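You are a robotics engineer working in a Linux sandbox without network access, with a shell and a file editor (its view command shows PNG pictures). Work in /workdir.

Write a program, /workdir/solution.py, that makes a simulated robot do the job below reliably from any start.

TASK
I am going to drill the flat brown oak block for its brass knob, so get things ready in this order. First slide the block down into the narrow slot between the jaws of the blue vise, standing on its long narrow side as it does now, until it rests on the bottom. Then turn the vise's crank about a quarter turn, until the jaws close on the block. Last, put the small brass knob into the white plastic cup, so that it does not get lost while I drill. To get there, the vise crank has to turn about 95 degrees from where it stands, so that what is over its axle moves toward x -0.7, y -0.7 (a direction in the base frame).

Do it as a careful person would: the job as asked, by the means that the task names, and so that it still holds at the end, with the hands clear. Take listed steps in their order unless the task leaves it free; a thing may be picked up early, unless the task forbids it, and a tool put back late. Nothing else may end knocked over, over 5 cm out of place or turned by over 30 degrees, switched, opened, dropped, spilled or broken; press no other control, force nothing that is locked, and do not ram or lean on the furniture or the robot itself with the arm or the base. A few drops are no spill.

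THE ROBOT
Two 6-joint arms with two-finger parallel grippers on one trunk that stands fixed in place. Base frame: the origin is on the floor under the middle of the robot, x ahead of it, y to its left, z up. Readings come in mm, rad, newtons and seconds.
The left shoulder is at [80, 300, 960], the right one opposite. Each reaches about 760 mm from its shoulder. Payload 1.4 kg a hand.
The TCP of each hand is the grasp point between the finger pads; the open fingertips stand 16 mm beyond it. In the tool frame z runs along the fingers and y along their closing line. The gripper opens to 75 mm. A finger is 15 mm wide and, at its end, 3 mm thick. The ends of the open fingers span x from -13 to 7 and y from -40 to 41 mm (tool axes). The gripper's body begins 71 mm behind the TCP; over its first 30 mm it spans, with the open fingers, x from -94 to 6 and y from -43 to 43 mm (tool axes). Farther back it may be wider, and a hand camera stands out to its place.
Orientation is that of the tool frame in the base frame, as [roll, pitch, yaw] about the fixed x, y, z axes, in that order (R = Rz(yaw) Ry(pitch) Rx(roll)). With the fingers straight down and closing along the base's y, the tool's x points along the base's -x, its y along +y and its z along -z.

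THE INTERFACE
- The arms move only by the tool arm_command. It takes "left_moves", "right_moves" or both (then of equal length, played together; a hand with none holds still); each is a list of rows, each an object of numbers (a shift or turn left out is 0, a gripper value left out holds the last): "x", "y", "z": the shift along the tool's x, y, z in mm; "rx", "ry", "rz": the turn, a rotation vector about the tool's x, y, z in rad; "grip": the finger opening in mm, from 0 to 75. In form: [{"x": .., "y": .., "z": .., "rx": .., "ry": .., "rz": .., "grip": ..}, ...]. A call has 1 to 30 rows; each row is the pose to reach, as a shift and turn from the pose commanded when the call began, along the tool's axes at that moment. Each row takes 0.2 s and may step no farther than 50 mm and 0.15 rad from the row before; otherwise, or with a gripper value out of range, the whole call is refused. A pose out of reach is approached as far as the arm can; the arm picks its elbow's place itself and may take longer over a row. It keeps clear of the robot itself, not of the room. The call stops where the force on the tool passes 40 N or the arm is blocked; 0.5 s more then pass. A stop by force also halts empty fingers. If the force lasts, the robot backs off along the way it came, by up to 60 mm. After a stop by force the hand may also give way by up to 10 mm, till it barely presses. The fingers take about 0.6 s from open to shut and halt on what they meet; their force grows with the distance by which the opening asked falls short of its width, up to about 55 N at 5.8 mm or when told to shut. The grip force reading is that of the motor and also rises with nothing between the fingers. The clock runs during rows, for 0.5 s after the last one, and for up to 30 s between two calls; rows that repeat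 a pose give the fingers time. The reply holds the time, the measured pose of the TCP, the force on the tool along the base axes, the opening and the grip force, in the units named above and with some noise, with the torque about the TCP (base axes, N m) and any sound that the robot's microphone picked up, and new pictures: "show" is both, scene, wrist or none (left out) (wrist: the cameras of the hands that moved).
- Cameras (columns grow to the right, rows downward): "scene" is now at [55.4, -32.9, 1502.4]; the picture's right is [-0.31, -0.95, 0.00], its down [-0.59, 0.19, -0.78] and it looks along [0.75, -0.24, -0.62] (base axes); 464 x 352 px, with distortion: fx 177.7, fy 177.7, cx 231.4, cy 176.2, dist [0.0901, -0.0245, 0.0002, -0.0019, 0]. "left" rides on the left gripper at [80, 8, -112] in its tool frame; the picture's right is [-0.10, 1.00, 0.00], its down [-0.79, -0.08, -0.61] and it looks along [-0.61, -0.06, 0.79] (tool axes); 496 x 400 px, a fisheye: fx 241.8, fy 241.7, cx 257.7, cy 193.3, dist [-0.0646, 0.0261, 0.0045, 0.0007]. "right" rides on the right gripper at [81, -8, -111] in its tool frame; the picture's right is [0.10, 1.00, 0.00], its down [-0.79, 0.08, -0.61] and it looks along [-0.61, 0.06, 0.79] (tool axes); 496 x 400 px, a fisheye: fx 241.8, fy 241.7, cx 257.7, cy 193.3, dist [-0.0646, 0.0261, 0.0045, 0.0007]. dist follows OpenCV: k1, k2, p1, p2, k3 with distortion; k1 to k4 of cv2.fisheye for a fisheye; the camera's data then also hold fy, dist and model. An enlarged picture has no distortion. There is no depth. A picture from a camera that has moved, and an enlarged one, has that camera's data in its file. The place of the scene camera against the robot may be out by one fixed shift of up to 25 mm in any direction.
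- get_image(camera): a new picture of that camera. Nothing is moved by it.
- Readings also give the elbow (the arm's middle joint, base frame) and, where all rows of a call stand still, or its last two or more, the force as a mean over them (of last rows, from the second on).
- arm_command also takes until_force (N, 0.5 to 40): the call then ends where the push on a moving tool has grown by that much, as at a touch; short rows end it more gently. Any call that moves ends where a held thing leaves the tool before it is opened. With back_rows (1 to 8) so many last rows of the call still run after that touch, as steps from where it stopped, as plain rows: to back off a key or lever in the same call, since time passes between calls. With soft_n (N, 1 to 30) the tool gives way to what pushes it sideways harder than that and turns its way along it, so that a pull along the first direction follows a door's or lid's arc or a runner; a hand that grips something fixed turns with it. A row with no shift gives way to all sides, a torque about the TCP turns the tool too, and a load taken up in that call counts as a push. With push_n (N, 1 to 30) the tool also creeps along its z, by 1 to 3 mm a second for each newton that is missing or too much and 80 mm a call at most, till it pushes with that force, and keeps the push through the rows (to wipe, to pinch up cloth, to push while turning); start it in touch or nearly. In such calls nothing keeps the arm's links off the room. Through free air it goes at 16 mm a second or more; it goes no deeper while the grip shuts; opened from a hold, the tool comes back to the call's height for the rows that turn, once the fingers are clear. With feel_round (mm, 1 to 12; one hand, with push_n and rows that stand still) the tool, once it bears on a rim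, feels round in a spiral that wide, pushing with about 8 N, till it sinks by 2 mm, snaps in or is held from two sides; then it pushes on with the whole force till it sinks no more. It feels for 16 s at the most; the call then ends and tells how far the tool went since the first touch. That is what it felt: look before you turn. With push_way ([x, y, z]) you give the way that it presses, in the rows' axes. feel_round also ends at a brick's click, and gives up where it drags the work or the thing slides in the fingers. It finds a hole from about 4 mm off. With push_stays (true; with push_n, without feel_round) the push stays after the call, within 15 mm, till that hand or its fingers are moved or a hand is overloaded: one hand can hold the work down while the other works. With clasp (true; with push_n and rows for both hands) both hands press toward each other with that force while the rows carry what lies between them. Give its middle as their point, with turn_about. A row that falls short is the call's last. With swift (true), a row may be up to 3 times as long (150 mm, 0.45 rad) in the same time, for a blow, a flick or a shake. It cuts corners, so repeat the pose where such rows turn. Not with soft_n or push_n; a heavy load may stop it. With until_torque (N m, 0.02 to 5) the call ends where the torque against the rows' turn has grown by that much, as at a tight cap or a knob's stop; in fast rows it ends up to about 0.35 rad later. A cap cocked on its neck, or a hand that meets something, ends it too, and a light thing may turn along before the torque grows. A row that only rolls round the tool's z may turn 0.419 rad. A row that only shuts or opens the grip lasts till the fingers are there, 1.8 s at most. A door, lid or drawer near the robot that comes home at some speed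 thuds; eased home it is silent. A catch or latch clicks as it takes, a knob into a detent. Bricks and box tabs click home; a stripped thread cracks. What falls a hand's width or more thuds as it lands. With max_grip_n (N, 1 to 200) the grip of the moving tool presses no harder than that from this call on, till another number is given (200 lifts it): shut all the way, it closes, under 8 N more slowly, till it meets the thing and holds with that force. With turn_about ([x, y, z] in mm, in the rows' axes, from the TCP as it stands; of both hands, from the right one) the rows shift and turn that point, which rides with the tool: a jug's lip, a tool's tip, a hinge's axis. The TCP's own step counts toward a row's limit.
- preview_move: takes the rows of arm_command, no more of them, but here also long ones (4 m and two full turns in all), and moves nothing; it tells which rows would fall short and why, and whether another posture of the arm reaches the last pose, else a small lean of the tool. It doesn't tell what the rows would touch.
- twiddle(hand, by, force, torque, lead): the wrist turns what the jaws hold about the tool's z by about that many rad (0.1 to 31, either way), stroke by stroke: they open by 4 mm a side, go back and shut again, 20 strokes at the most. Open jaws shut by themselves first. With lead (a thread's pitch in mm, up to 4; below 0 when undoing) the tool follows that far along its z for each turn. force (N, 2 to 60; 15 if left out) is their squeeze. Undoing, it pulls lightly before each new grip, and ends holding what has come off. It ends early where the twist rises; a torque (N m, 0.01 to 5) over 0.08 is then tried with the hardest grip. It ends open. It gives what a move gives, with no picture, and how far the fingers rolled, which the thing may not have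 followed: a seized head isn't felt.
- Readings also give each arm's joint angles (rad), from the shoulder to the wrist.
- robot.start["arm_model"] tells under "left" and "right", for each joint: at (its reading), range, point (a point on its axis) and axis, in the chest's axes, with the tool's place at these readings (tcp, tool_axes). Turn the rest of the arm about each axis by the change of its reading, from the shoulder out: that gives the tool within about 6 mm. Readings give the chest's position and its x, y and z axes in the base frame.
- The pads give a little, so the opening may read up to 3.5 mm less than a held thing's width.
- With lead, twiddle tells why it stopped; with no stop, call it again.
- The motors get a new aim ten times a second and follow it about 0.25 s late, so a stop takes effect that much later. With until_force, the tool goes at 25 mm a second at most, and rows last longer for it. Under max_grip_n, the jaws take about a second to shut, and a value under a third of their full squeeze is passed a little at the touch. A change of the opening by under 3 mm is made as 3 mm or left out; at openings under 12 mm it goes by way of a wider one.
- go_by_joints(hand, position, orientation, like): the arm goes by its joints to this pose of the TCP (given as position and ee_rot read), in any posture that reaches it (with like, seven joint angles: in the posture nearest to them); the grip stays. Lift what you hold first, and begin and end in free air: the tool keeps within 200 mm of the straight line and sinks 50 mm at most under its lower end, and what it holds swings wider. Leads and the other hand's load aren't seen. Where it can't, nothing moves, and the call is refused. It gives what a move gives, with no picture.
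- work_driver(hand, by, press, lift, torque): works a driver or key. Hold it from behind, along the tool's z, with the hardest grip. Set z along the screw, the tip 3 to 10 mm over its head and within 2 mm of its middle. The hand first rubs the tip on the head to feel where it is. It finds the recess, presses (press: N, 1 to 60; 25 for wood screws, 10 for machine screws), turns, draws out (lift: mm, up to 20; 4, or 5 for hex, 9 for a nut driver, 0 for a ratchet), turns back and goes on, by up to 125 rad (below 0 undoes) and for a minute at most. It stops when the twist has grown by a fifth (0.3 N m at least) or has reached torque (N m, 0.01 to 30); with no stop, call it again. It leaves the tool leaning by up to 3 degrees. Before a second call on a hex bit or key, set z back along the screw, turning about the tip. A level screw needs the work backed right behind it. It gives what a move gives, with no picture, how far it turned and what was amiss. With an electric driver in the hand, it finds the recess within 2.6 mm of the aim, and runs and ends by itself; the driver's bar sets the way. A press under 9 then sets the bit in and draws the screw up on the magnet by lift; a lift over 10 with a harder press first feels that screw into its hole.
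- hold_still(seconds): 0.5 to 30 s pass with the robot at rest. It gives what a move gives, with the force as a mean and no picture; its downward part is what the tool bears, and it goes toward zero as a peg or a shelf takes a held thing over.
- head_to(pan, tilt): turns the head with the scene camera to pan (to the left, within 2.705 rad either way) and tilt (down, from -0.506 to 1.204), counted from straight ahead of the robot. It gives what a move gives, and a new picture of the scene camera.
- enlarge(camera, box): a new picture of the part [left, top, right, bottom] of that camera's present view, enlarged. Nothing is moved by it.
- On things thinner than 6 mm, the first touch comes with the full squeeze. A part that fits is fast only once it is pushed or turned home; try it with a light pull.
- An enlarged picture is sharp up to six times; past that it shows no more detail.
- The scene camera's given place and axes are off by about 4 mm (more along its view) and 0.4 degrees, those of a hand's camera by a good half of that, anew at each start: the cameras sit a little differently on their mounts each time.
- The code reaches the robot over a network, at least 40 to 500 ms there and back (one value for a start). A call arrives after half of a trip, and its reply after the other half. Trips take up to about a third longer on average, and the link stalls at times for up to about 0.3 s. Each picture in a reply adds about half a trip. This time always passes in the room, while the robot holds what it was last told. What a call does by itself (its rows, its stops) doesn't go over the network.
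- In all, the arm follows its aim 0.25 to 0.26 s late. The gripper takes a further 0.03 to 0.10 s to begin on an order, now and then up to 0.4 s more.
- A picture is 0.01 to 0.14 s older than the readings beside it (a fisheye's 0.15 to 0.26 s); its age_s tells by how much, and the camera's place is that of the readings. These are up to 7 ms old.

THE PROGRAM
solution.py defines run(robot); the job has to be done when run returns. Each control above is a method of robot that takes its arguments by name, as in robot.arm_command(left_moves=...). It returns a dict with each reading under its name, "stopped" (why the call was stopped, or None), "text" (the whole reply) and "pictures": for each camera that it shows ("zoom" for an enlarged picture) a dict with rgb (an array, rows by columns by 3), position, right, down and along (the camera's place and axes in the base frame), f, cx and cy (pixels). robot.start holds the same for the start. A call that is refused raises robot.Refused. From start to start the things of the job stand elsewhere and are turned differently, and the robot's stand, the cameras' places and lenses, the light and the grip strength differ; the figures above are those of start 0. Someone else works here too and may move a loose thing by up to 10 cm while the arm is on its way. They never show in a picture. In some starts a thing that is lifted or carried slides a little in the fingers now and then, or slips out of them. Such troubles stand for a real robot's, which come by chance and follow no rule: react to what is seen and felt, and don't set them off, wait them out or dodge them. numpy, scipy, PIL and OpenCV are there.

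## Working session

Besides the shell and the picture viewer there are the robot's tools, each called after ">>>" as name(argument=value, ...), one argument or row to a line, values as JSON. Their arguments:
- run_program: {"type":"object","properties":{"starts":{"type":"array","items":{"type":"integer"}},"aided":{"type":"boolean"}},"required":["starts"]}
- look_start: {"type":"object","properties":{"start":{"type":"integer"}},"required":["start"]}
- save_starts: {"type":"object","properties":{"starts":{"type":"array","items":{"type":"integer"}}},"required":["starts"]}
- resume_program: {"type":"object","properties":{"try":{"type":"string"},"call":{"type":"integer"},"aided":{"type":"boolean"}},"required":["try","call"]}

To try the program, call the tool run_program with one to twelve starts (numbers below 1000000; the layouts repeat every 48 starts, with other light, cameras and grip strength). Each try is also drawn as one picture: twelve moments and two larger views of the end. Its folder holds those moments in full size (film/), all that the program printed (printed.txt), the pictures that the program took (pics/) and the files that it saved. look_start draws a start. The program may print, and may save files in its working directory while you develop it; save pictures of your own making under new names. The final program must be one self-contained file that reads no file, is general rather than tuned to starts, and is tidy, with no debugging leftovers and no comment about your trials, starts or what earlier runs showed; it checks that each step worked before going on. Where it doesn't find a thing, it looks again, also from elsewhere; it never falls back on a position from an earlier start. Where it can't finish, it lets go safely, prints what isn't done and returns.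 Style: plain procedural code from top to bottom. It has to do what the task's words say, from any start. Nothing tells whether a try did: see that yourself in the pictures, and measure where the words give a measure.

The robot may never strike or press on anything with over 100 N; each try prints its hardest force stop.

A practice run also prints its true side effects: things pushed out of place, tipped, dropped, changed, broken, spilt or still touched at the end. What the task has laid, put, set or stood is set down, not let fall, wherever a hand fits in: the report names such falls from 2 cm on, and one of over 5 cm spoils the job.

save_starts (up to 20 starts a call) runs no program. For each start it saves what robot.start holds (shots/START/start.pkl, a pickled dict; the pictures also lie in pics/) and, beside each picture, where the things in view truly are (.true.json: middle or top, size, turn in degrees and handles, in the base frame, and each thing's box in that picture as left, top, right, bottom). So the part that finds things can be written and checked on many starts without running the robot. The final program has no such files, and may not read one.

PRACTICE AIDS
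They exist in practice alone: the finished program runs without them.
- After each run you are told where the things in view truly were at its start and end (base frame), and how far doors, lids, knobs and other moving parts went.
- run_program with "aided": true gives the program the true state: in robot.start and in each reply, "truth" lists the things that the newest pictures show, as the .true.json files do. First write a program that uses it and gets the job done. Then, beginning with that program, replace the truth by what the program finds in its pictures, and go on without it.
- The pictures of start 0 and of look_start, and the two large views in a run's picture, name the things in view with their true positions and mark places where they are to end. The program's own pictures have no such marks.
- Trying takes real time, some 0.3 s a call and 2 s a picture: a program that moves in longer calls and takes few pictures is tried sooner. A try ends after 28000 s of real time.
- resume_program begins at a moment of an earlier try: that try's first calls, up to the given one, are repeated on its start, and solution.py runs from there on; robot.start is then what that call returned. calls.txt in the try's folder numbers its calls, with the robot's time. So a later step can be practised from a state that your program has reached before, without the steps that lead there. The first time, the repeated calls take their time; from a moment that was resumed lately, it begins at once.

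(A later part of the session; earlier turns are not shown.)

>>> run_program(
  starts=[9,0],
  aided=true,
)

```text
start 9: the program ran to its end; ended at 68 s after 56 calls; force stops 0; side effects: none; picture: runs/020_start9/film.png
truly, at the start (base frame, mm): oak block middle [630.0, -124.0, 917.0], turned 5.0 degrees; vise jaws top [731.0, 4.0, 958.0], turned -135.0 degrees; vise crank middle [625.0, 111.0, 960.0], turned to 0.0 degrees (shut 0.0, open 360.0); cabinet knob middle [566.0, -303.0, 893.0], turned 139.0 degrees; oil measuring cup middle [739.0, -220.0, 930.0], turned 46.0 degrees; drive sprocket middle [482.0, -409.0, 886.0], turned 45.0 degrees; drive sprocket middle [383.0, -508.0, 886.0], turned 45.0 degrees; rag cabinet top drawer middle [631.0, -349.0, 713.0], slid to -0.0 (shut 0.0, open 392.0); valve cover middle [532.0, -600.0, 902.0], turned 45.0 degrees; vise jaw middle [700.0, 36.0, 968.0], slid to 0.0 (shut 0.0, open 42.0)
truly, at the end (base frame, mm): oak block middle [734.0, 5.0, 995.0], turned 47.0 degrees; vise jaws top [731.0, 4.0, 958.0], turned -135.0 degrees; vise crank middle [625.0, 111.0, 960.0], turned to 0.0 degrees (shut 0.0, open 360.0); cabinet knob middle [566.0, -303.0, 893.0], turned 139.0 degrees; oil measuring cup middle [739.0, -220.0, 930.0], turned 46.0 degrees; drive sprocket middle [383.0, -508.0, 886.0], turned 45.0 degrees; drive sprocket middle [482.0, -409.0, 886.0], turned 45.0 degrees; valve cover middle [532.0, -600.0, 902.0], turned 45.0 degrees; washer heat dial middle [-1.0, -748.0, 800.0], turned to -0.0 degrees (shut 0.0, open 80.0)
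truly, parts that move: vise crank turns from 0 (shut) to 360 (open) degrees: 0 at the start, 0 to 0 on the way, 0 at the end; rag cabinet top drawer slides from 0 (shut) to 392 (open) mm: -0 at the start, -0 to -0 on the way, -0 at the end; vise jaw slides from 0 (shut) to 42 (open) mm: 0 at the start, 0 to 0 on the way, 0 at the end; washer heat dial turns from 0 (shut) to 80 (open) degrees: -0 at the start, -0 to -0 on the way, -0 at the end
t 68 calls 56

start 0: the program ran to its end; ended at 90 s after 79 calls; force stops 0; side effects: none; picture: runs/020_start0/film.png
truly, at the start (base frame, mm): oak block middle [625.0, -195.0, 917.0], turned -123.0 degrees; vise jaws top [731.0, -66.0, 958.0], turned -135.0 degrees; vise crank middle [625.0, 40.0, 960.0], turned to 0.0 degrees (shut 0.0, open 360.0); cabinet knob middle [595.0, -343.0, 893.0], turned 73.0 degrees; oil measuring cup middle [728.0, -378.0, 930.0], turned 27.0 degrees; drive sprocket middle [508.0, -454.0, 886.0], turned 45.0 degrees; drive sprocket middle [409.0, -553.0, 886.0], turned 45.0 degrees; rag cabinet top drawer middle [631.0, -419.0, 713.0], slid to -0.0 (shut 0.0, open 392.0); valve cover middle [557.0, -645.0, 902.0], turned 45.0 degrees; vise jaw middle [700.0, -35.0, 968.0], slid to 0.0 (shut 0.0, open 42.0)
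truly, at the end (base frame, mm): oak block middle [734.0, -68.0, 995.0], turned -134.0 degrees; vise jaws top [731.0, -66.0, 958.0], turned -135.0 degrees; vise crank middle [625.0, 40.0, 960.0], turned to -0.0 degrees (shut 0.0, open 360.0); cabinet knob middle [595.0, -343.0, 893.0], turned 73.0 degrees; oil measuring cup middle [728.0, -378.0, 930.0], turned 27.0 degrees; drive sprocket middle [409.0, -553.0, 886.0], turned 45.0 degrees; drive sprocket middle [508.0, -454.0, 886.0], turned 45.0 degrees; valve cover middle [557.0, -645.0, 902.0], turned 45.0 degrees; washer heat dial middle [-1.0, -819.0, 800.0], turned to -0.0 degrees (shut 0.0, open 80.0)
truly, parts that move: vise crank turns from 0 (shut) to 360 (open) degrees: 0 at the start, 0 to 0 on the way, -0 at the end; rag cabinet top drawer slides from 0 (shut) to 392 (open) mm: -0 at the start, -0 to -0 on the way, -0 at the end; vise jaw slides from 0 (shut) to 42 (open) mm: 0 at the start, 0 to 0 on the way, 0 at the end; washer heat dial turns from 0 (shut) to 80 (open) degrees: -0 at the start, -0 to -0 on the way, -0 at the end
t 90 calls 79
```

```bash
cd /workdir; wc -l src/*.py | tail -9; cut -c1-230 runs/020_start0/log.txt
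```

```text
   73 src/a_geom.py
   59 src/b_shapes.py
  207 src/c_vision.py
  147 src/d_scene.py
  272 src/e_arm.py
  185 src/f_block.py
   16 src/z_run.py
  959 total
  8.0 c10 find cup True [ 216.5 -223.1  -25.4] | true [ 218.  -222.7  -28. ]
  8.0 c12 find knob True [  98.8 -292.7  -63.7] | true [  99.2 -292.   -65. ]
  8.0 c14 find block True [  16.6 -166.   -41.1] yaw 11.6 tilt 0.0 | true [  15.8 -166.1  -41. ] yaw 12 tilt 0
  8.0 c14 plan askew 0 pitch 55 back 25 to [  30.  -160.   -41.1]
 12.2 c15 grip 58.0 -> 57.9
 16.3 c16 travel right [-3. -8. 20. -5. -3.  3.]
 16.3 c17 sight block sup 0.92 0.77 d [-0.2 -7.4  9.1] err [-0.2 -7.4  9.1] [-2.6 -2.7  0.3] [  16.2 -164.9  -41.2] yaw 12.3 tilt 0.0 | true [  15.8 -166.1  -41. ] yaw 12 tilt 0
 18.9 c19   move [  27. -213.   18.] miss [-0.1  1.9  6.2] 0.6 lag [-3.  3. -3.  5.  1. -8.] F [-10.   2.  -3.]
 18.9 c20 sight block sup 0.93 0.76 d [ 1.7 -1.3  0.6] err [ 1.4 -8.7  9.7] [-2.3 -2.5  0.2] [  16.  -163.5  -40.6] yaw 12.1 tilt 0.0 | true [  15.8 -166.1  -41. ] yaw 12 tilt 0
 22.6 c23   move [  21. -188.  -19.] miss [-3.5 -1.7 -8. ] 1.2 lag [ -1.  -1. -18.  14.  -4.  -4.] F [ 8. -1.  1.]
 22.6 c24 sight block sup 0.95 0.74 d [ 1.2  1.  -1.6] err [ 2.7 -7.7  8.2] [-2.1 -2.1  0.3] [  15.5 -162.9  -40.7] yaw 11.9 tilt 0.0 | true [  15.8 -166.1  -41. ] yaw 12 tilt 0
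 24.7 c26   move [  21. -187.  -19.] miss [0.2 0.5 0.8] 0.2 lag [-2. -8.  4.  5. -1.  1.] F [ 9. -1.  0.]
 24.7 c27 sight block sup 0.97 0.80 d [-0.3  1.  -0.5] err [ 2.3 -6.7  7.7] [-2.3 -2.2  0.5] [  15.9 -163.5  -41.1] yaw 11.8 tilt 0.0 | true [  15.8 -166.1  -41. ] yaw 12 tilt 0
 26.2 c28 grip 0 -> 29.6
 27.5 c29   move [  20. -188.    1.] miss [-1.5 -1.8 -2.3] 0.6 lag [ -2. -15. -14. -13. -17.   0.] F [-2.  0. -5.]
 30.9 c30   move [  13. -177.    1.] miss [-1.3 -0.   4. ] 1.1 lag [  2.  -9.  -4. -31.   5.   1.] F [-6. -1. -3.]
 30.9 c32 sight block sup 0.96 0.90 0.91 0.92 d [-4.4 -0.4  0.9] err [-2.1 -7.1  8.6] [-1.8 -1.8  0.2] [  23.7 -164.4  -18. ] yaw -44.4 tilt 1.6 | true [  22.8 -164.7  -18. ] yaw -45 tilt 2
 33.7 c34   move [  13. -176.  -14.] miss [0.6 0.6 0.7] 0.4 lag [ -1.  -5. -15. -27.   3.  -0.] F [-7. -2. -3.]
 34.9 c35   move [  13. -176.  -22.] miss [0.4 1.2 2.3] 0.2 lag [-1.  6. -7.  1.  1. -1.] F [2. 1. 4.]
 36.0 c36 grip 55 -> 54.6
 36.0 c36 released
 37.8 c37   move [ -13. -201.   56.] miss [ 3.   0.8 -1.7] 0.4 lag [ 2. -7.  7. -4. -1.  5.] F [-0. -1. -2.]
 43.1 c38 travel right [ -0.  16. -23.  10.   3.  -4.]
 43.1 c40 find block True [  28.8 -159.6  -40.3] yaw -45.4 tilt 0.0 | true [  28.5 -159.   -41. ] yaw -45 tilt 0
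 45.3 c41 grip 58.0 -> 57.6
 51.0 c42 travel right [ -1.  -7.  14. -16.  -2.  -5.]
 51.0 c43 sight block sup 0.98 0.88 d [-4.9  0.8  1. ] err [-7.  -6.2  9.6] [-1.4 -1.  -1.3] [  29.  -159.1  -39.9] yaw -45.5 tilt 0.0 | true [  28.5 -159.   -41. ] yaw -45 tilt 0
 52.6 c44   move [ -35. -221.   -7.] miss [0.4 0.6 2.9] 0.6 lag [ 1.  2. -2.  0.  2. -2.] F [-4.  0.  4.]
 52.6 c45 sight block sup 0.97 0.80 d [-3.7  0.8 -1.4] err [-10.7  -5.4   8.1] [-1.  -0.3 -1.3] [  32.2 -157.9  -39.3] yaw -45.3 tilt 0.0 | true [  28.5 -159.   -41. ] yaw -45 tilt 0
 54.5 c46   move [   1. -189.   -9.] miss [0.6 0.7 0.9] 0.2 lag [ 2.  2.  2. -2.  6. -3.] F [-5. -0.  1.]
 54.5 c47 sight block sup 0.96 0.82 d [ 1.4  0.2 -1.1] err [-9.3 -5.3  7.1] [-1.1 -0.7 -1.1] [  31.2 -158.5  -38.9] yaw -45.4 tilt 0.0 | true [  28.5 -159.   -41. ] yaw -45 tilt 0
 57.5 c50   move [  -0. -189.   -9.] miss [-1.  -0.9 -0.5] 0.2 lag [ 0. -1. -2. -7.  2.  2.] F [1. 1. 2.]
 57.5 c51 sight block sup 0.96 0.85 d [ 0.9 -0.6  0. ] err [-8.4 -5.9  7.1] [-1.1 -0.6 -1.3] [  31.1 -158.   -39.1] yaw -45.5 tilt 0.0 | true [  28.5 -159.   -41. ] yaw -45 tilt 0
 59.0 c52 grip 0 -> 29.6
 60.5 c53   move [  -0. -191.   30.] miss [1.1 0.3 2.2] 0.6 lag [  2. -13.  -9. -38.   4.   1.] F [-4.  0. -4.]
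 62.3 c54   move [  -0. -191.  143.] miss [-1.1  0.1 -0.1] 0.2 lag [  1. -11. -14. -33.   6.   0.] F [-2. -1. -6.]
 65.0 c55   move [   0. -155.  143.] miss [ 0.2 -0.6  1.3] 0.4 lag [  1.  -6. -17. -36.  -1.  -2.] F [-10.   0.  -4.]
 65.0 c57 sight block sup 0.86 0.80 0.98 0.92 d [ 0.9 -2.1 -1.3] err [-7.5 -8.   5.8] [-1.1 -2.6 -1.3] [   5.2 -115.2  114. ] yaw -0.3 tilt 2.3 | true [   5.9 -115.2  114. ] yaw 0 tilt 2
 68.7 c59   move [ -1. -77. 141.] miss [ 0.2 -0.   0.2] 0.1 lag [  0.  -8. -11. -37.  -0.  -5.] F [ 2.  1. -1.]
 68.7 c61 sight block sup 0.72 0.85 0.98 0.92 d [ 1.3  0.3 -1.8] err [-6.3 -7.7  3.9] [-0.9 -2.7 -1.6] [  1.4 -35.1 107.7] yaw -0.1 tilt 0.8 | true [  1.6 -36.  108. ] yaw 0 tilt 1
 71.6 c63   move [ -1. -60. 109.] miss [ 1.   0.5 -0.6] 0.5 lag [ -0. -13. -16. -35.  -6.  -3.] F [-2. -0. -3.]
 71.6 c65 sight block sup 0.63 0.69 0.99 0.91 d [ 1.  -2.  -0.8] err [-5.2 -9.7  3.2] [-0.7 -2.3 -1.4] [  2.4 -20.4  75.6] yaw 0.2 tilt 0.2 | true [  2.3 -21.1  76. ] yaw 0 tilt 1
 74.6 c67   move [  1. -40.  81.] miss [ 1.  -0.4  0.6] 0.4 lag [  0.  -8. -10. -34.   0.  -1.] F [-1. -0.  2.]
 74.6 c69 sight block sup 0.73 0.71 0.95 0.91 d [ 0.9 -0.4  0.4] err [ -4.4 -10.2   3.6] [-0.4 -2.5 -1.1] [ 2.4 -0.1 51.6] yaw 0.1 tilt 0.3 | true [ 2.3  0.1 52. ] yaw 0 tilt 1
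 77.3 c71   move [  3. -40.  74.] miss [ 0.1 -0.  -3.6] 0.3 lag [  1. -16. -14. -31.   1.  -3.] F [ 2.  0. -0.]
 78.3 c72   move [  3. -40.  66.] miss [-0.5  0.3  3.9] 0.6 lag [ 1. -3. -5.  5.  1. -3.] F [ 3. -0.  2.]
 79.4 c73   move [  7. -40.  66.] miss [-2.8  0.2  3.4] 0.5 lag [ 1. -3. -5.  5.  1. -3.] F [-11.  -1.  -0.]
 79.4 c75 sight block sup 0.90 0.80 0.97 0.91 d [ 0.1  1.1 -0.6] err [-4.3 -9.   2.9] [-0.2 -2.8 -0.6] [ 3.   1.2 38.3] yaw 0.6 tilt 0.2 | true [ 3.   0.8 39. ] yaw 0 tilt 1
 82.3 c76 grip 55 -> 54.6
 82.3 c76 released
 83.6 c77   move [  1. -53.  82.] miss [-0.5  0.6 -3.7] 0.4 lag [ 0. -9. -5.  4.  3. -2.] F [10.  2. -2.]
 84.8 c78   move [   1. -123.  100.] miss [ 0.8 -0.8  2.5] 0.6 lag [ 2. -6. -6. 10.  3.  1.] F [ 8.  1. -0.]
 89.5 c79 travel right [ -4.   6.  -2. -14.  -7.  -4.]
 89.5 c79 end
```

```bash
cd /workdir && ls && cat build.sh && cat src/a_geom.py src/b_shapes.py
```

```text
__pycache__
build.sh
dev.py
dev2.py
e1.py
e10.py
e11.py
e12.py
e13.py
e14.py
e2.py
e3.py
e4.py
e5.py
e6.py
e7.py
e8.py
e9.py
hooks.py
kin.py
lay.py
lib.py
mont.py
pics
r2.py
runs
shots
solution.py
src
start0
sub.py
t1.py
t2.py
t3.py
t4.py
t5.py
tab.py
vfit.pkl
vfit.py
vfit2.pkl
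vfit2.py
vfit3.pkl
vfit3.py
vfit4.pkl
vfit4.py
vfit5.pkl
vfit5.py
vis.py
vm.py
#!/bin/bash
cd /workdir; cat src/[a-z]_*.py > solution.py; [ "$1" = final ] || cat hooks.py $1 >> solution.py; python3 -m py_compile solution.py && wc -l solution.py
"""Stand the oak block in the vise, turn the crank, put the brass knob into the cup.

Lengths are in mm and angles in rad. A pose is a 4 x 4 matrix.
"""
import itertools

import cv2
import numpy as np
from scipy.ndimage import gaussian_filter1d
from scipy.optimize import least_squares
from scipy.spatial import ConvexHull
from scipy.spatial.transform import Rotation

X, Y, Z = np.eye(3)
inv = np.linalg.inv
norm = np.linalg.norm
rad = np.radians


class Trouble(Exception):
    """A step did not go as planned."""


# ---------------------------------------------------------------- geometry

def shift(x, y=0.0, z=0.0):
    pose = np.eye(4)
    pose[:3, 3] = x if np.ndim(x) else (x, y, z)
    return pose


def turn(vector):
    pose = np.eye(4)
    pose[:3, :3] = cv2.Rodrigues(np.array(vector, float))[0]
    return pose


def turn_of(pose):
    return Rotation.from_matrix(pose[:3, :3]).as_rotvec()


def twist(six):
    return shift(six[:3]) @ turn(six[3:6])


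def apply(pose, points):
    return np.asarray(points, float) @ pose[:3, :3].T + pose[:3, 3]


def turned(pose, vector, point=(0, 0, 0)):
    """The pose turned about one of its own points, by a turn that is given in the outer axes."""
    pivot = apply(pose, point)
    return shift(pivot) @ turn(vector) @ shift(-pivot) @ pose


def heading(vector):
    return np.arctan2(vector[1], vector[0])


def wrap(angle, period=2 * np.pi):
    return (angle + period / 2) % period - period / 2


def between(start, end, share):
    pose = turn(share * turn_of(end @ inv(start))) @ start
    pose[:3, 3] = start[:3, 3] + share * (end[:3, 3] - start[:3, 3])
    return pose


def tool(yaw, pitch):
    """Fingers that close level and lean from straight down by pitch toward the heading yaw."""
    return turn(yaw * Z) @ turn((np.pi - pitch) * Y)


# ---------------------------------------------------------------- shapes

BLUE, OAK, BRASS, WHITE, BLACK, PLAIN, COVER = range(7)


def solid(look, corners):
    """A convex piece of a shape. PLAIN has no colour of its own; COVER only hides what is behind it."""
    planes = ConvexHull(corners).equations
    return look, np.array(corners, float), planes[np.unique(planes.round(4), axis=0, return_index=True)[1]]


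def box(look, low, high, radius=0.0, rounded=True):
    bulge = np.array([d for d in itertools.product((0, 1, 2), repeat=3) if max(d) == 2], float) if rounded else np.eye(3)
    bulge *= radius / norm(bulge, axis=1)[:, None]
    middle, half = np.add(high, low) / 2, np.subtract(high, low) / 2 - radius
    signs = itertools.product((-1, 1), repeat=3)
    return solid(look, np.unique(np.vstack([middle + sign * (half + bulge) for sign in signs]), axis=0))


def rod(look, rings, pose=np.eye(4)):
    """A round piece about the z axis of pose, from pairs of height and radius."""
    angles = np.linspace(0, 2 * np.pi, 28, endpoint=False)
    return solid(look, apply(pose, [(r * np.cos(a), r * np.sin(a), z) for z, r in rings for a in angles]))


def covering(shape):
    return [(COVER, corners, planes) for _, corners, planes in shape]


def hand_shape(opening):
    shape = [box(COVER, (-96, -75, -170), (12, 75, -55))]
    for side in (-1, 1):
        inner = opening / 2 - 2
        shape.append(solid(COVER, [(x, side * (inner + y), z) for z, top, thick in ((19, -16, 8), (-57, -97, 30))
                                   for x in (top, 10) for y in (0, thick)]))
    return shape


# The vise's frame: origin in the middle of the slot's floor, x along the spindle away from the crank, z up.
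AXLE = shift(0, 0, -28)
CRANK_RADIUS = 75
BENCH_IN_VISE = -78
BENCH_EDGE = -28
JAW_TOP = 62
VISE = [box(BLUE, (-60.5, -54.7, 7), (-27, 54.7, 61.5), 8), box(BLUE, (27, -54.7, 7), (60.5, 54.7, 61.5), 8),
        box(BLUE, (-68.4, -29.7, -57.6), (-26.5, 29.7, 12), 10), box(BLUE, (27, -34.2, -75), (132.5, 34.2, 21), 9),
        box(BLUE, (2, -71, -78), (155, 71, -67), 4, rounded=False),
        box(PLAIN, (-27, -54.7, 34), (-21, 54.7, 61.3)), box(PLAIN, (21, -54.7, 34), (27, 54.7, 61.3)),
        box(PLAIN, (60, -29, 22), (133, 29, 28)), box(PLAIN, (-40, -19, -45), (30, 19, 0)),
        rod(PLAIN, [(-172, 10.8), (-68, 10.8)], AXLE @ turn(np.pi / 2 * Y))]
CRANK = [rod(BLACK, [(-223, 10.6), (-160, 10.6)], shift(0, 0, CRANK_RADIUS) @ turn(np.pi / 2 * Y)),
         rod(PLAIN, [(0, 6), (68, 6)], shift(-163.5))]
BLOCK_HALF = np.array([50, 15, 37.5])
BLOCK = [box(OAK, -BLOCK_HALF, BLOCK_HALF, 1.8, rounded=False)]
KNOB = [rod(BRASS, [(-13.5, 14.3), (-10, 15.7), (-4.2, 15.7), (1.5, 6.5)]), rod(BRASS, [(1.5, 6.5), (7.5, 6.5)]),
        rod(BRASS, [(7.5, 6.5), (12.5, 9.8), (13.5, 9.8)])]
CUP = [rod(WHITE, [(-50, 36), (50, 42.2)])]
```

```bash
cd /workdir && cat src/c_vision.py src/d_scene.py
```

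```text
# ---------------------------------------------------------------- vision

def view_of(picture):
    """A picture with its camera's pose and, for each look, a map of how much a pixel has that look."""
    rgb = np.asarray(picture["rgb"], np.float32)
    log = np.log(cv2.GaussianBlur(rgb, (0, 0), 0.7) + 4)
    warm = log[..., 0] - log[..., 2]
    red = log[..., 0] - log[..., 1] - 0.33 * warm
    light = log.mean(axis=2)
    maps = np.array([
        -np.clip(warm, -0.9, 0.2) / 0.5,
        np.clip(warm - 4 * np.maximum(red - 0.1, 0) - 4 * np.maximum(-red - 0.08, 0), 0.35, 1.8) / 0.3,
        np.clip(warm - 3 * red, 0.7, 2.2) / 0.6,
        -np.minimum(np.abs(warm - 0.1), 0.8) / 0.3 + 0.7 * np.minimum(light, 4.7),
        -light / 0.7], np.float32)
    pose = shift(picture["position"])
    axes = np.transpose([picture["right"], picture["down"], picture["along"]])
    pose[:3, :3] = Rotation.from_matrix(axes).as_matrix()
    return dict(picture, pose=pose, maps=maps, shade=np.sqrt(cv2.GaussianBlur(rgb, (0, 0), 0.6)))


def project(view, points):
    """Pixels of points that are given in the camera's axes."""
    x, y, z = points[..., 0], points[..., 1], points[..., 2]
    k = view.get("dist")
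    if view.get("model") == "fisheye":
        across = np.maximum(np.hypot(x, y), 1e-9)
        angle = np.arctan2(across, z)
        scale = angle * np.polyval([k[3], k[2], k[1], k[0], 1], angle ** 2) / across
        u, v = x * scale, y * scale
    else:
        u, v = x / np.maximum(z, 1), y / np.maximum(z, 1)
        if k is not None:
            square = np.minimum(u * u + v * v, 3.5)
            scale = np.polyval([k[4], k[1], k[0], 1], square)
            u, v = (u * scale + 2 * k[2] * u * v + k[3] * (square + 2 * u * u),
                    v * scale + 2 * k[3] * u * v + k[2] * (square + 2 * v * v))
    return np.stack([view["cx"] + view["f"] * u, view["cy"] + view.get("fy", view["f"]) * v], axis=-1)


def in_picture(view, pixels, margin=3):
    rows, columns = view["shade"].shape[:2]
    inside = np.all((pixels >= margin) & (pixels < (columns - margin, rows - margin)), axis=-1)
    if view.get("model") == "fisheye":
        inside &= norm(pixels - (view["cx"], view["cy"]), axis=-1) < 0.5 * columns
    return inside


def sample(image, pixels):
    return cv2.remap(image, pixels.astype(np.float32), None, cv2.INTER_LINEAR, borderMode=cv2.BORDER_REPLICATE)


def first_hit(solids, rays, own):
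    """For rays from the camera: how far the first solid other than their own is, and which one it is."""
    depth, which = np.full(len(rays), np.inf), np.full(len(rays), -1)
    for index, (_, _, corners, planes) in enumerate(solids):
        middle = corners.mean(axis=0)
        along = rays @ middle / norm(rays, axis=1)
        near = np.flatnonzero((middle @ middle - along ** 2 < norm(corners - middle, axis=1).max() ** 2) & (own != index))
        slope = rays[near] @ planes[:, :3].T
        cut = -planes[:, 3] / np.where(np.abs(slope) < 1e-9, 1e-9, slope)
        enter, leave = np.where(slope < 0, cut, 0).max(axis=1), np.where(slope >= 0, cut, np.inf).min(axis=1)
        hit = (enter < leave) & (enter < depth[near])
        depth[near[hit]], which[near[hit]] = enter[hit], index
    return depth, which


def outline(view, shapes, poses, step=4):
    """Points on the visible outlines of shapes, whose poses are given in the camera's axes."""
    solids = [(body, look, apply(pose, corners), planes @ inv(pose))
              for body, (shape, pose) in enumerate(zip(shapes, poses)) for look, corners, planes in shape]
    points, edges, own = [np.zeros((0, 3))], [np.zeros((0, 3))], [np.zeros(0, int)]
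    for index, (_, look, corners, _) in enumerate(solids):
        ahead = corners.mean(axis=0) / norm(corners.mean(axis=0))
        depth = corners @ ahead
        if look == COVER or depth.min() < 5:
            continue
        side = np.cross(Y, ahead) / norm(np.cross(Y, ahead))
        flat = corners @ np.transpose([side, np.cross(ahead, side)]) * view["f"] / depth[:, None]
        ring = ConvexHull(flat).vertices
        ring = np.append(ring, ring[0])
        run = np.append(0, np.cumsum(norm(np.diff(flat[ring], axis=0), axis=1)))
        at = np.arange(step / 2, run[-1], max(step, run[-1] / 200))
        piece = np.searchsorted(run, at) - 1
        a, b, share = ring[piece], ring[piece + 1], (at - run[piece]) / np.diff(run)[piece]
        share = share * depth[a] / (share * depth[a] + (1 - share) * depth[b])
        points.append(corners[a] + share[:, None] * (corners[b] - corners[a]))
        edges.append(corners[b] - corners[a])
        own.append(np.full(len(at), index))
    points, edges, own = np.concatenate(points), np.concatenate(edges), np.concatenate(own)
    pixels = project(view, points)
    keep = in_picture(view, pixels) & (points[:, 2] > 5)
    points, edges, own, pixels = points[keep], edges[keep], own[keep], pixels[keep]
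    outward = np.cross(edges, points)
    outward *= (norm(points, axis=1) / norm(outward, axis=1) / view["f"])[:, None]
    inner, _ = first_hit(solids, points - outward, own)
    outer, behind = first_hit(solids, points + 2.5 * outward, own)
    tangent = project(view, points + 0.01 * edges) - pixels
    normals = tangent[:, ::-1] * (1, -1) / norm(tangent, axis=1)[:, None]
    bodies, looks = np.array([solid[:2] for solid in solids] + [(-1, PLAIN)]).T
    plain = looks[own] == PLAIN
    keep = (np.minimum(inner, outer) > 0.995) & (looks[own] != looks[behind])
    keep &= ~plain | (bodies[own] == bodies[behind])
    normals[plain] *= -1
    local = np.einsum("nij,nj->ni", inv(poses)[bodies[own], :3], np.c_[points, np.ones(len(points))])
    found = dict(body=bodies[own], look=np.where(plain, looks[behind], looks[own]),
                 point=local, pixel=pixels, normal=normals)
    return {key: value[keep] for key, value in found.items()}


def pixels_of(view, marks, poses):
    pose = np.asarray(poses)[marks["body"]]
    return project(view, np.einsum("nij,nj->ni", pose[:, :3, :3], marks["point"]) + pose[:, :3, 3])


def rough_match(view, marks, pixels, blur):
    """How well the look falls off outward at each outline point, for many placings of the outline."""
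    match = np.zeros(pixels.shape[:2], np.float32)
    for look in np.unique(marks["look"]):
        if (look, blur) not in view:
            soft = cv2.GaussianBlur(view["maps"][look], (0, 0), blur)
            view[look, blur] = np.dstack(np.gradient(soft)[::-1]) * np.float32(-2.5 * blur)
        some = marks["look"] == look
        slope = sample(view[look, blur], pixels[:, some])
        match[:, some] = np.tanh(1.5 * (slope * marks["normal"][some].astype(np.float32)).sum(axis=2))
    return match * in_picture(view, pixels, 0)


def edge_offsets(view, marks, reach):
    """How far outward of each outline point the picture has a fitting edge, and whether it has one."""
    steps = np.arange(-reach - 3, reach + 3.1, 0.5)
    lines = marks["pixel"][:, None] + steps[None, :, None] * marks["normal"][:, None]
    rows = np.arange(len(lines))
    likeness = np.array([sample(image, lines) for image in view["maps"]])[marks["look"], rows]
    fall = np.tanh(np.maximum(-15 * gaussian_filter1d(likeness, 3, axis=1, order=1), 0))
    sharp = norm(gaussian_filter1d(sample(view["shade"], lines), 1.2, axis=1, order=1), axis=2)
    strength = fall * np.sqrt(sharp)
    best = np.argmax((strength * np.exp(-0.5 * (steps / reach) ** 2))[:, 2:-2], axis=1) + 2
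    for _ in range(3):
        best = np.clip(best + np.sign(strength[rows, best + 1] - strength[rows, best - 1]).astype(int)
                       * (np.maximum(strength[rows, best + 1], strength[rows, best - 1]) > strength[rows, best]),
                       1, len(steps) - 2)
    a, b, c = strength[rows, best - 1], strength[rows, best], strength[rows, best + 1]
    offset = steps[best] + 0.5 * np.clip(0.5 * (a - c) / np.minimum(a - 2 * b + c, -1e-9), -1, 1)
    return offset, fall[rows, best] > 0.45


def fit(views, shapes, layout, spread, blurs=(8, 4), reaches=(6, 4, 3, 2)):
    """Find the numbers at which the outlines of the shapes lie on the edges in the pictures.

    layout(numbers) gives the poses of the cameras and of the shapes; the numbers are expected
    within about spread of zero. Returns them and, for each view and shape, the share of the
    visible outline that lies on an edge.
    """
    spread = np.asarray(spread, float)
    random = np.random.default_rng(0)

    def seen(z):
        cameras, poses = layout(z * spread)
        return [inv(camera) @ np.array(poses) for camera in cameras]

    def linear(z, step):
        nudged = [seen(z + 0.01 * axis) for axis in np.eye(len(z))]
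        for index, (view, poses) in enumerate(zip(views, seen(z))):
            marks = outline(view, shapes, poses, step)
            moved = np.stack([pixels_of(view, marks, other[index]) for other in nudged], axis=2)
            if len(moved):
                yield view, marks, (moved - marks["pixel"][..., None]) / 0.01

    z = np.zeros(len(spread))
    for stage, blur in enumerate(blurs):
        parts = list(linear(z, 1.2 * blur + 2))
        if not parts:
            break
        slopes = np.concatenate([slope for _, _, slope in parts])
        _, gain, axes = np.linalg.svd(slopes.reshape(-1, len(z)) / np.sqrt(len(slopes)), full_matrices=False)
        best = np.zeros((1, len(z)))
        for scatter in (1e4, 1e4, 1.5 * blur, 0.8 * blur, 0.4 * blur)[2 * (stage > 0):]:
            noise = random.normal(size=(1500 if scatter > 100 else 500, len(gain)))
            noise = noise * np.minimum(1.2 if scatter > 100 else 0.4, scatter / (gain + 1e-9)) @ axes
            tries = np.vstack([best, noise + (0 if scatter > 100 else best[random.integers(len(best), size=len(noise))])])
            match = np.hstack([rough_match(view, marks, marks["pixel"] + np.moveaxis(slope @ tries.T, 2, 0), blur)
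                               for view, marks, slope in parts])
            best = tries[np.argsort(0.004 * ((z + tries) ** 2).sum(axis=1) - match.mean(axis=1))[:20]]
        z = z + best[0]
    for reach in reaches:
        rows, offsets = [np.zeros((0, len(z)))], [np.zeros(0)]
        for view, marks, slope in linear(z, 4):
            offset, good = edge_offsets(view, marks, reach)
            rows.append(np.einsum("ni,nij->nj", marks["normal"], slope)[good])
            offsets.append(offset[good])
        rows, offsets, change = np.concatenate(rows), np.concatenate(offsets), np.zeros(len(z))
        for _ in range(6):
            weight = min(2, 60 / (len(rows) + 1)) / (1 + ((offsets - rows @ change) / (0.35 * reach)) ** 2)
            change = np.linalg.solve(rows.T * weight @ rows + np.eye(len(z)), rows.T * weight @ offsets - z)
        z = z + change
    support = np.zeros((len(views), len(shapes)))
    for index, (view, poses) in enumerate(zip(views, seen(z))):
        marks = outline(view, shapes, poses)
        if len(marks["body"]):
            offset, good = edge_offsets(view, marks, 2.5)
            slack = 1.3 + 0.5 * view["f"] / norm(poses[marks["body"], :3, 3], axis=1)
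            hits = np.bincount(marks["body"], good * np.exp(-0.5 * (offset / slack) ** 2), len(shapes))
            support[index] = hits / np.maximum(np.bincount(marks["body"], minlength=len(shapes)), 20)
    return z * spread, support


# ---------------------------------------------------------------- finding things with the head camera

BENCH_GUESS = 880
WORK_AREA = ((-60, -640), (340, -50))
BLOCK_STANCES = {"standing": (np.eye(4), 37.5), "flat": (turn(np.pi / 2 * X), 15), "on end": (turn(np.pi / 2 * Y), 50)}
SHAPES = {"vise": VISE, "crank": CRANK, "block": BLOCK, "knob": KNOB, "cup": CUP}
world = {}


def crank_pose(vise, angle):
    return vise @ AXLE @ turn(angle * X)


def on_plane(view, pixels, height):
    """Where the rays through pixels of the head camera meet a level plane."""
    flat = (np.asarray(pixels, float) - (view["cx"], view["cy"])) / view["f"]
    rays = np.concatenate([flat, np.ones(flat.shape[:-1] + (1,))], axis=-1)
    for _ in range(0 if view.get("dist") is None else 6):
        rays[..., :2] += 0.8 * (pixels - project(view, rays)) / view["f"]
    rays = rays @ view["pose"][:3, :3].T
    eye = view["pose"][:3, 3]
    return eye + rays * ((height - eye[2]) / np.minimum(rays[..., 2:], -1e-3))


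def spots(view, look, size, height, allowed, count):
    """The places on a level plane where a patch of this look and about this size stands out most."""
    rows, columns = view["shade"].shape[:2]
    places = on_plane(view, np.dstack(np.meshgrid(np.arange(columns), np.arange(rows))), height)
    blur = 0.25 * size * view["f"] / (1.3 * (view["pose"][2, 3] - height))
    image = view["maps"][look]
    contrast = cv2.GaussianBlur(image, (0, 0), blur) - cv2.GaussianBlur(image, (0, 0), 2.5 * blur)
    peaks = (contrast == cv2.dilate(contrast, np.ones((2 * int(blur) + 3,) * 2))) & (contrast > 0.05) & allowed(places)
    return places[peaks][np.argsort(-contrast[peaks])[:count]]


def close_up(robot, points, margin):
    """An enlarged picture of the head camera that shows these points with a margin in mm."""
    scene = world["scene"]
    local = apply(inv(scene["pose"]), np.atleast_2d(points))
    pixels = project(scene, local)
    size = np.array(scene["shade"].shape[1::-1])
    half = np.ptp(pixels, axis=0) / 2 + margin * scene["f"] / local[:, 2].mean()
    half = size * np.clip((half / size).max(), 0.085, 0.5)
    middle = np.clip((pixels.min(axis=0) + pixels.max(axis=0)) / 2, half, size - half)
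    corners = [int(value) for value in np.r_[middle - half, middle + half]]
    return view_of(robot.enlarge(camera="scene", box=corners)["pictures"]["zoom"])


def look_toward(robot, pan, tilt=0.7):
    world["scene"] = view_of(robot.head_to(pan=float(pan), tilt=tilt)["pictures"]["scene"])


def fit_level(view, name, pose, spread, covers=(), **stages):
    """Fit a thing that may shift and turn about the vertical. Returns its support and its pose."""
    others = [key for key in SHAPES if key in world and key != name]
    shapes = [SHAPES[name]] + [covering(SHAPES[key]) for key in others] + [c[0] for c in covers]
    fixed = [world[key] for key in others] + [c[1] for c in covers]

    def placed(x):
        return shift(x[:3]) @ turned(pose, x[3] * Z)

    x, support = fit([view], shapes, lambda x: ([view["pose"]], [placed(x)] + fixed), spread, **stages)
    return support[0, 0], placed(x)


def best_of(fits):
    return max(fits, key=lambda found: found[0], default=(0, None))


def vise_in(view, spot):
    guesses = [shift(spot) @ turn((heading(spot) + yaw) * Z) @ shift(-20, 0, 5) for yaw in rad(np.arange(-100, 101, 20))]
    support, pose = best_of(fit_level(view, "vise", guess, (20, 20, 10, 0.15), blurs=(8,), reaches=(6, 4))
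                            for guess in guesses)
    return fit_level(view, "vise", pose, (10, 10, 12, 0.05), blurs=(4,))


def crank_in(view, guesses, covers=()):
    """The crank's angle from straight up, with its support."""
    vise = world["vise"]
    shapes = [CRANK, covering(VISE)] + [c[0] for c in covers]
    fits = []
    for guess in guesses:
        x, support = fit([view], shapes, lambda x: (
            [view["pose"]], [shift(x[1:]) @ crank_pose(vise, guess + x[0]), vise] + [c[1] for c in covers]),
            (0.25, 0.7, 0.7, 0.7), blurs=(5,), reaches=(4, 3, 2))
        fits.append((support[0, 0], guess + x[0]))
    return best_of(fits)


def find_vise(robot):
    for pan in (0, 0.7, -0.7):
        look_toward(robot, pan)
        for spot in spots(world["scene"], BLUE, 150, BENCH_GUESS + 75, lambda p: norm(p[..., :2], axis=-1) < 1100, 3):
            support, pose = vise_in(close_up(robot, spot, 190), spot)
            if support < 0.55:
                continue
            look_toward(robot, heading(apply(pose, (0, -150, 0)) - (50, 0, 0)))
            view = close_up(robot, apply(pose, [(-225, 0, 50), (-225, -80, -30), (150, 0, 0)]), 70)
            support, pose = fit_level(view, "vise", pose, (10, 10, 12, 0.05))
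            if support >= 0.55:
                world["vise"] = pose
                return
    raise Trouble("the vise is not to be seen")


def bench_height():
    return world["vise"][2, 3] + BENCH_IN_VISE


def stances_of(name):
    if name == "block":
        return [(turn(yaw * Z) @ lie, height) for lie, height in BLOCK_STANCES.values() for yaw in rad(np.arange(0, 180, 30))]
    return [(np.eye(4), 13.5 if name == "knob" else 50)]


def in_work_area(places):
    local = apply(inv(world["vise"]), places)[..., :2]
    return np.all((local > WORK_AREA[0]) & (local < WORK_AREA[1]), axis=-1)


def thing_in(view, name, spot):
    """Fit a loose thing that stands on the bench about where the ray to spot passes."""
    pixel = project(view, apply(inv(view["pose"]), spot))
    guesses = [shift(on_plane(view, pixel, bench_height() + height)) @ lie for lie, height in stances_of(name)]
    reach = 8 if name == "knob" else 18
    fits = [fit_level(view, name, guess, (reach, reach, 1.5, 0.25), blurs=(8,), reaches=(6, 4)) for guess in guesses]
    fits.sort(key=lambda found: -found[0])
    return best_of(fit_level(view, name, pose, (4, 4, 2, 0.1), blurs=(), reaches=(4, 3, 2)) for _, pose in fits[:6])


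def find_on_bench(robot, name):
    """Look for a loose thing all over the bench and note its pose. Returns whether it was found."""
    world.pop(name, None)
    look, size, height = {"block": (OAK, 70, 35), "knob": (BRASS, 28, 13), "cup": (WHITE, 90, 50)}[name]
    (near, right), (far, left) = WORK_AREA
    corners = apply(world["vise"], [(x, y, BENCH_IN_VISE + 40) for x in (near, far) for y in (right, left)])
    found = []
    for spot in spots(close_up(robot, corners, 10), look, size, bench_height() + height, in_work_area, 5):
        found.append(thing_in(close_up(robot, spot, 100), name, spot))
        if found[-1][0] > 0.8:
            break
    support, pose = best_of(found)
    if support > 0.6:
        world[name] = pose
    return name in world
```

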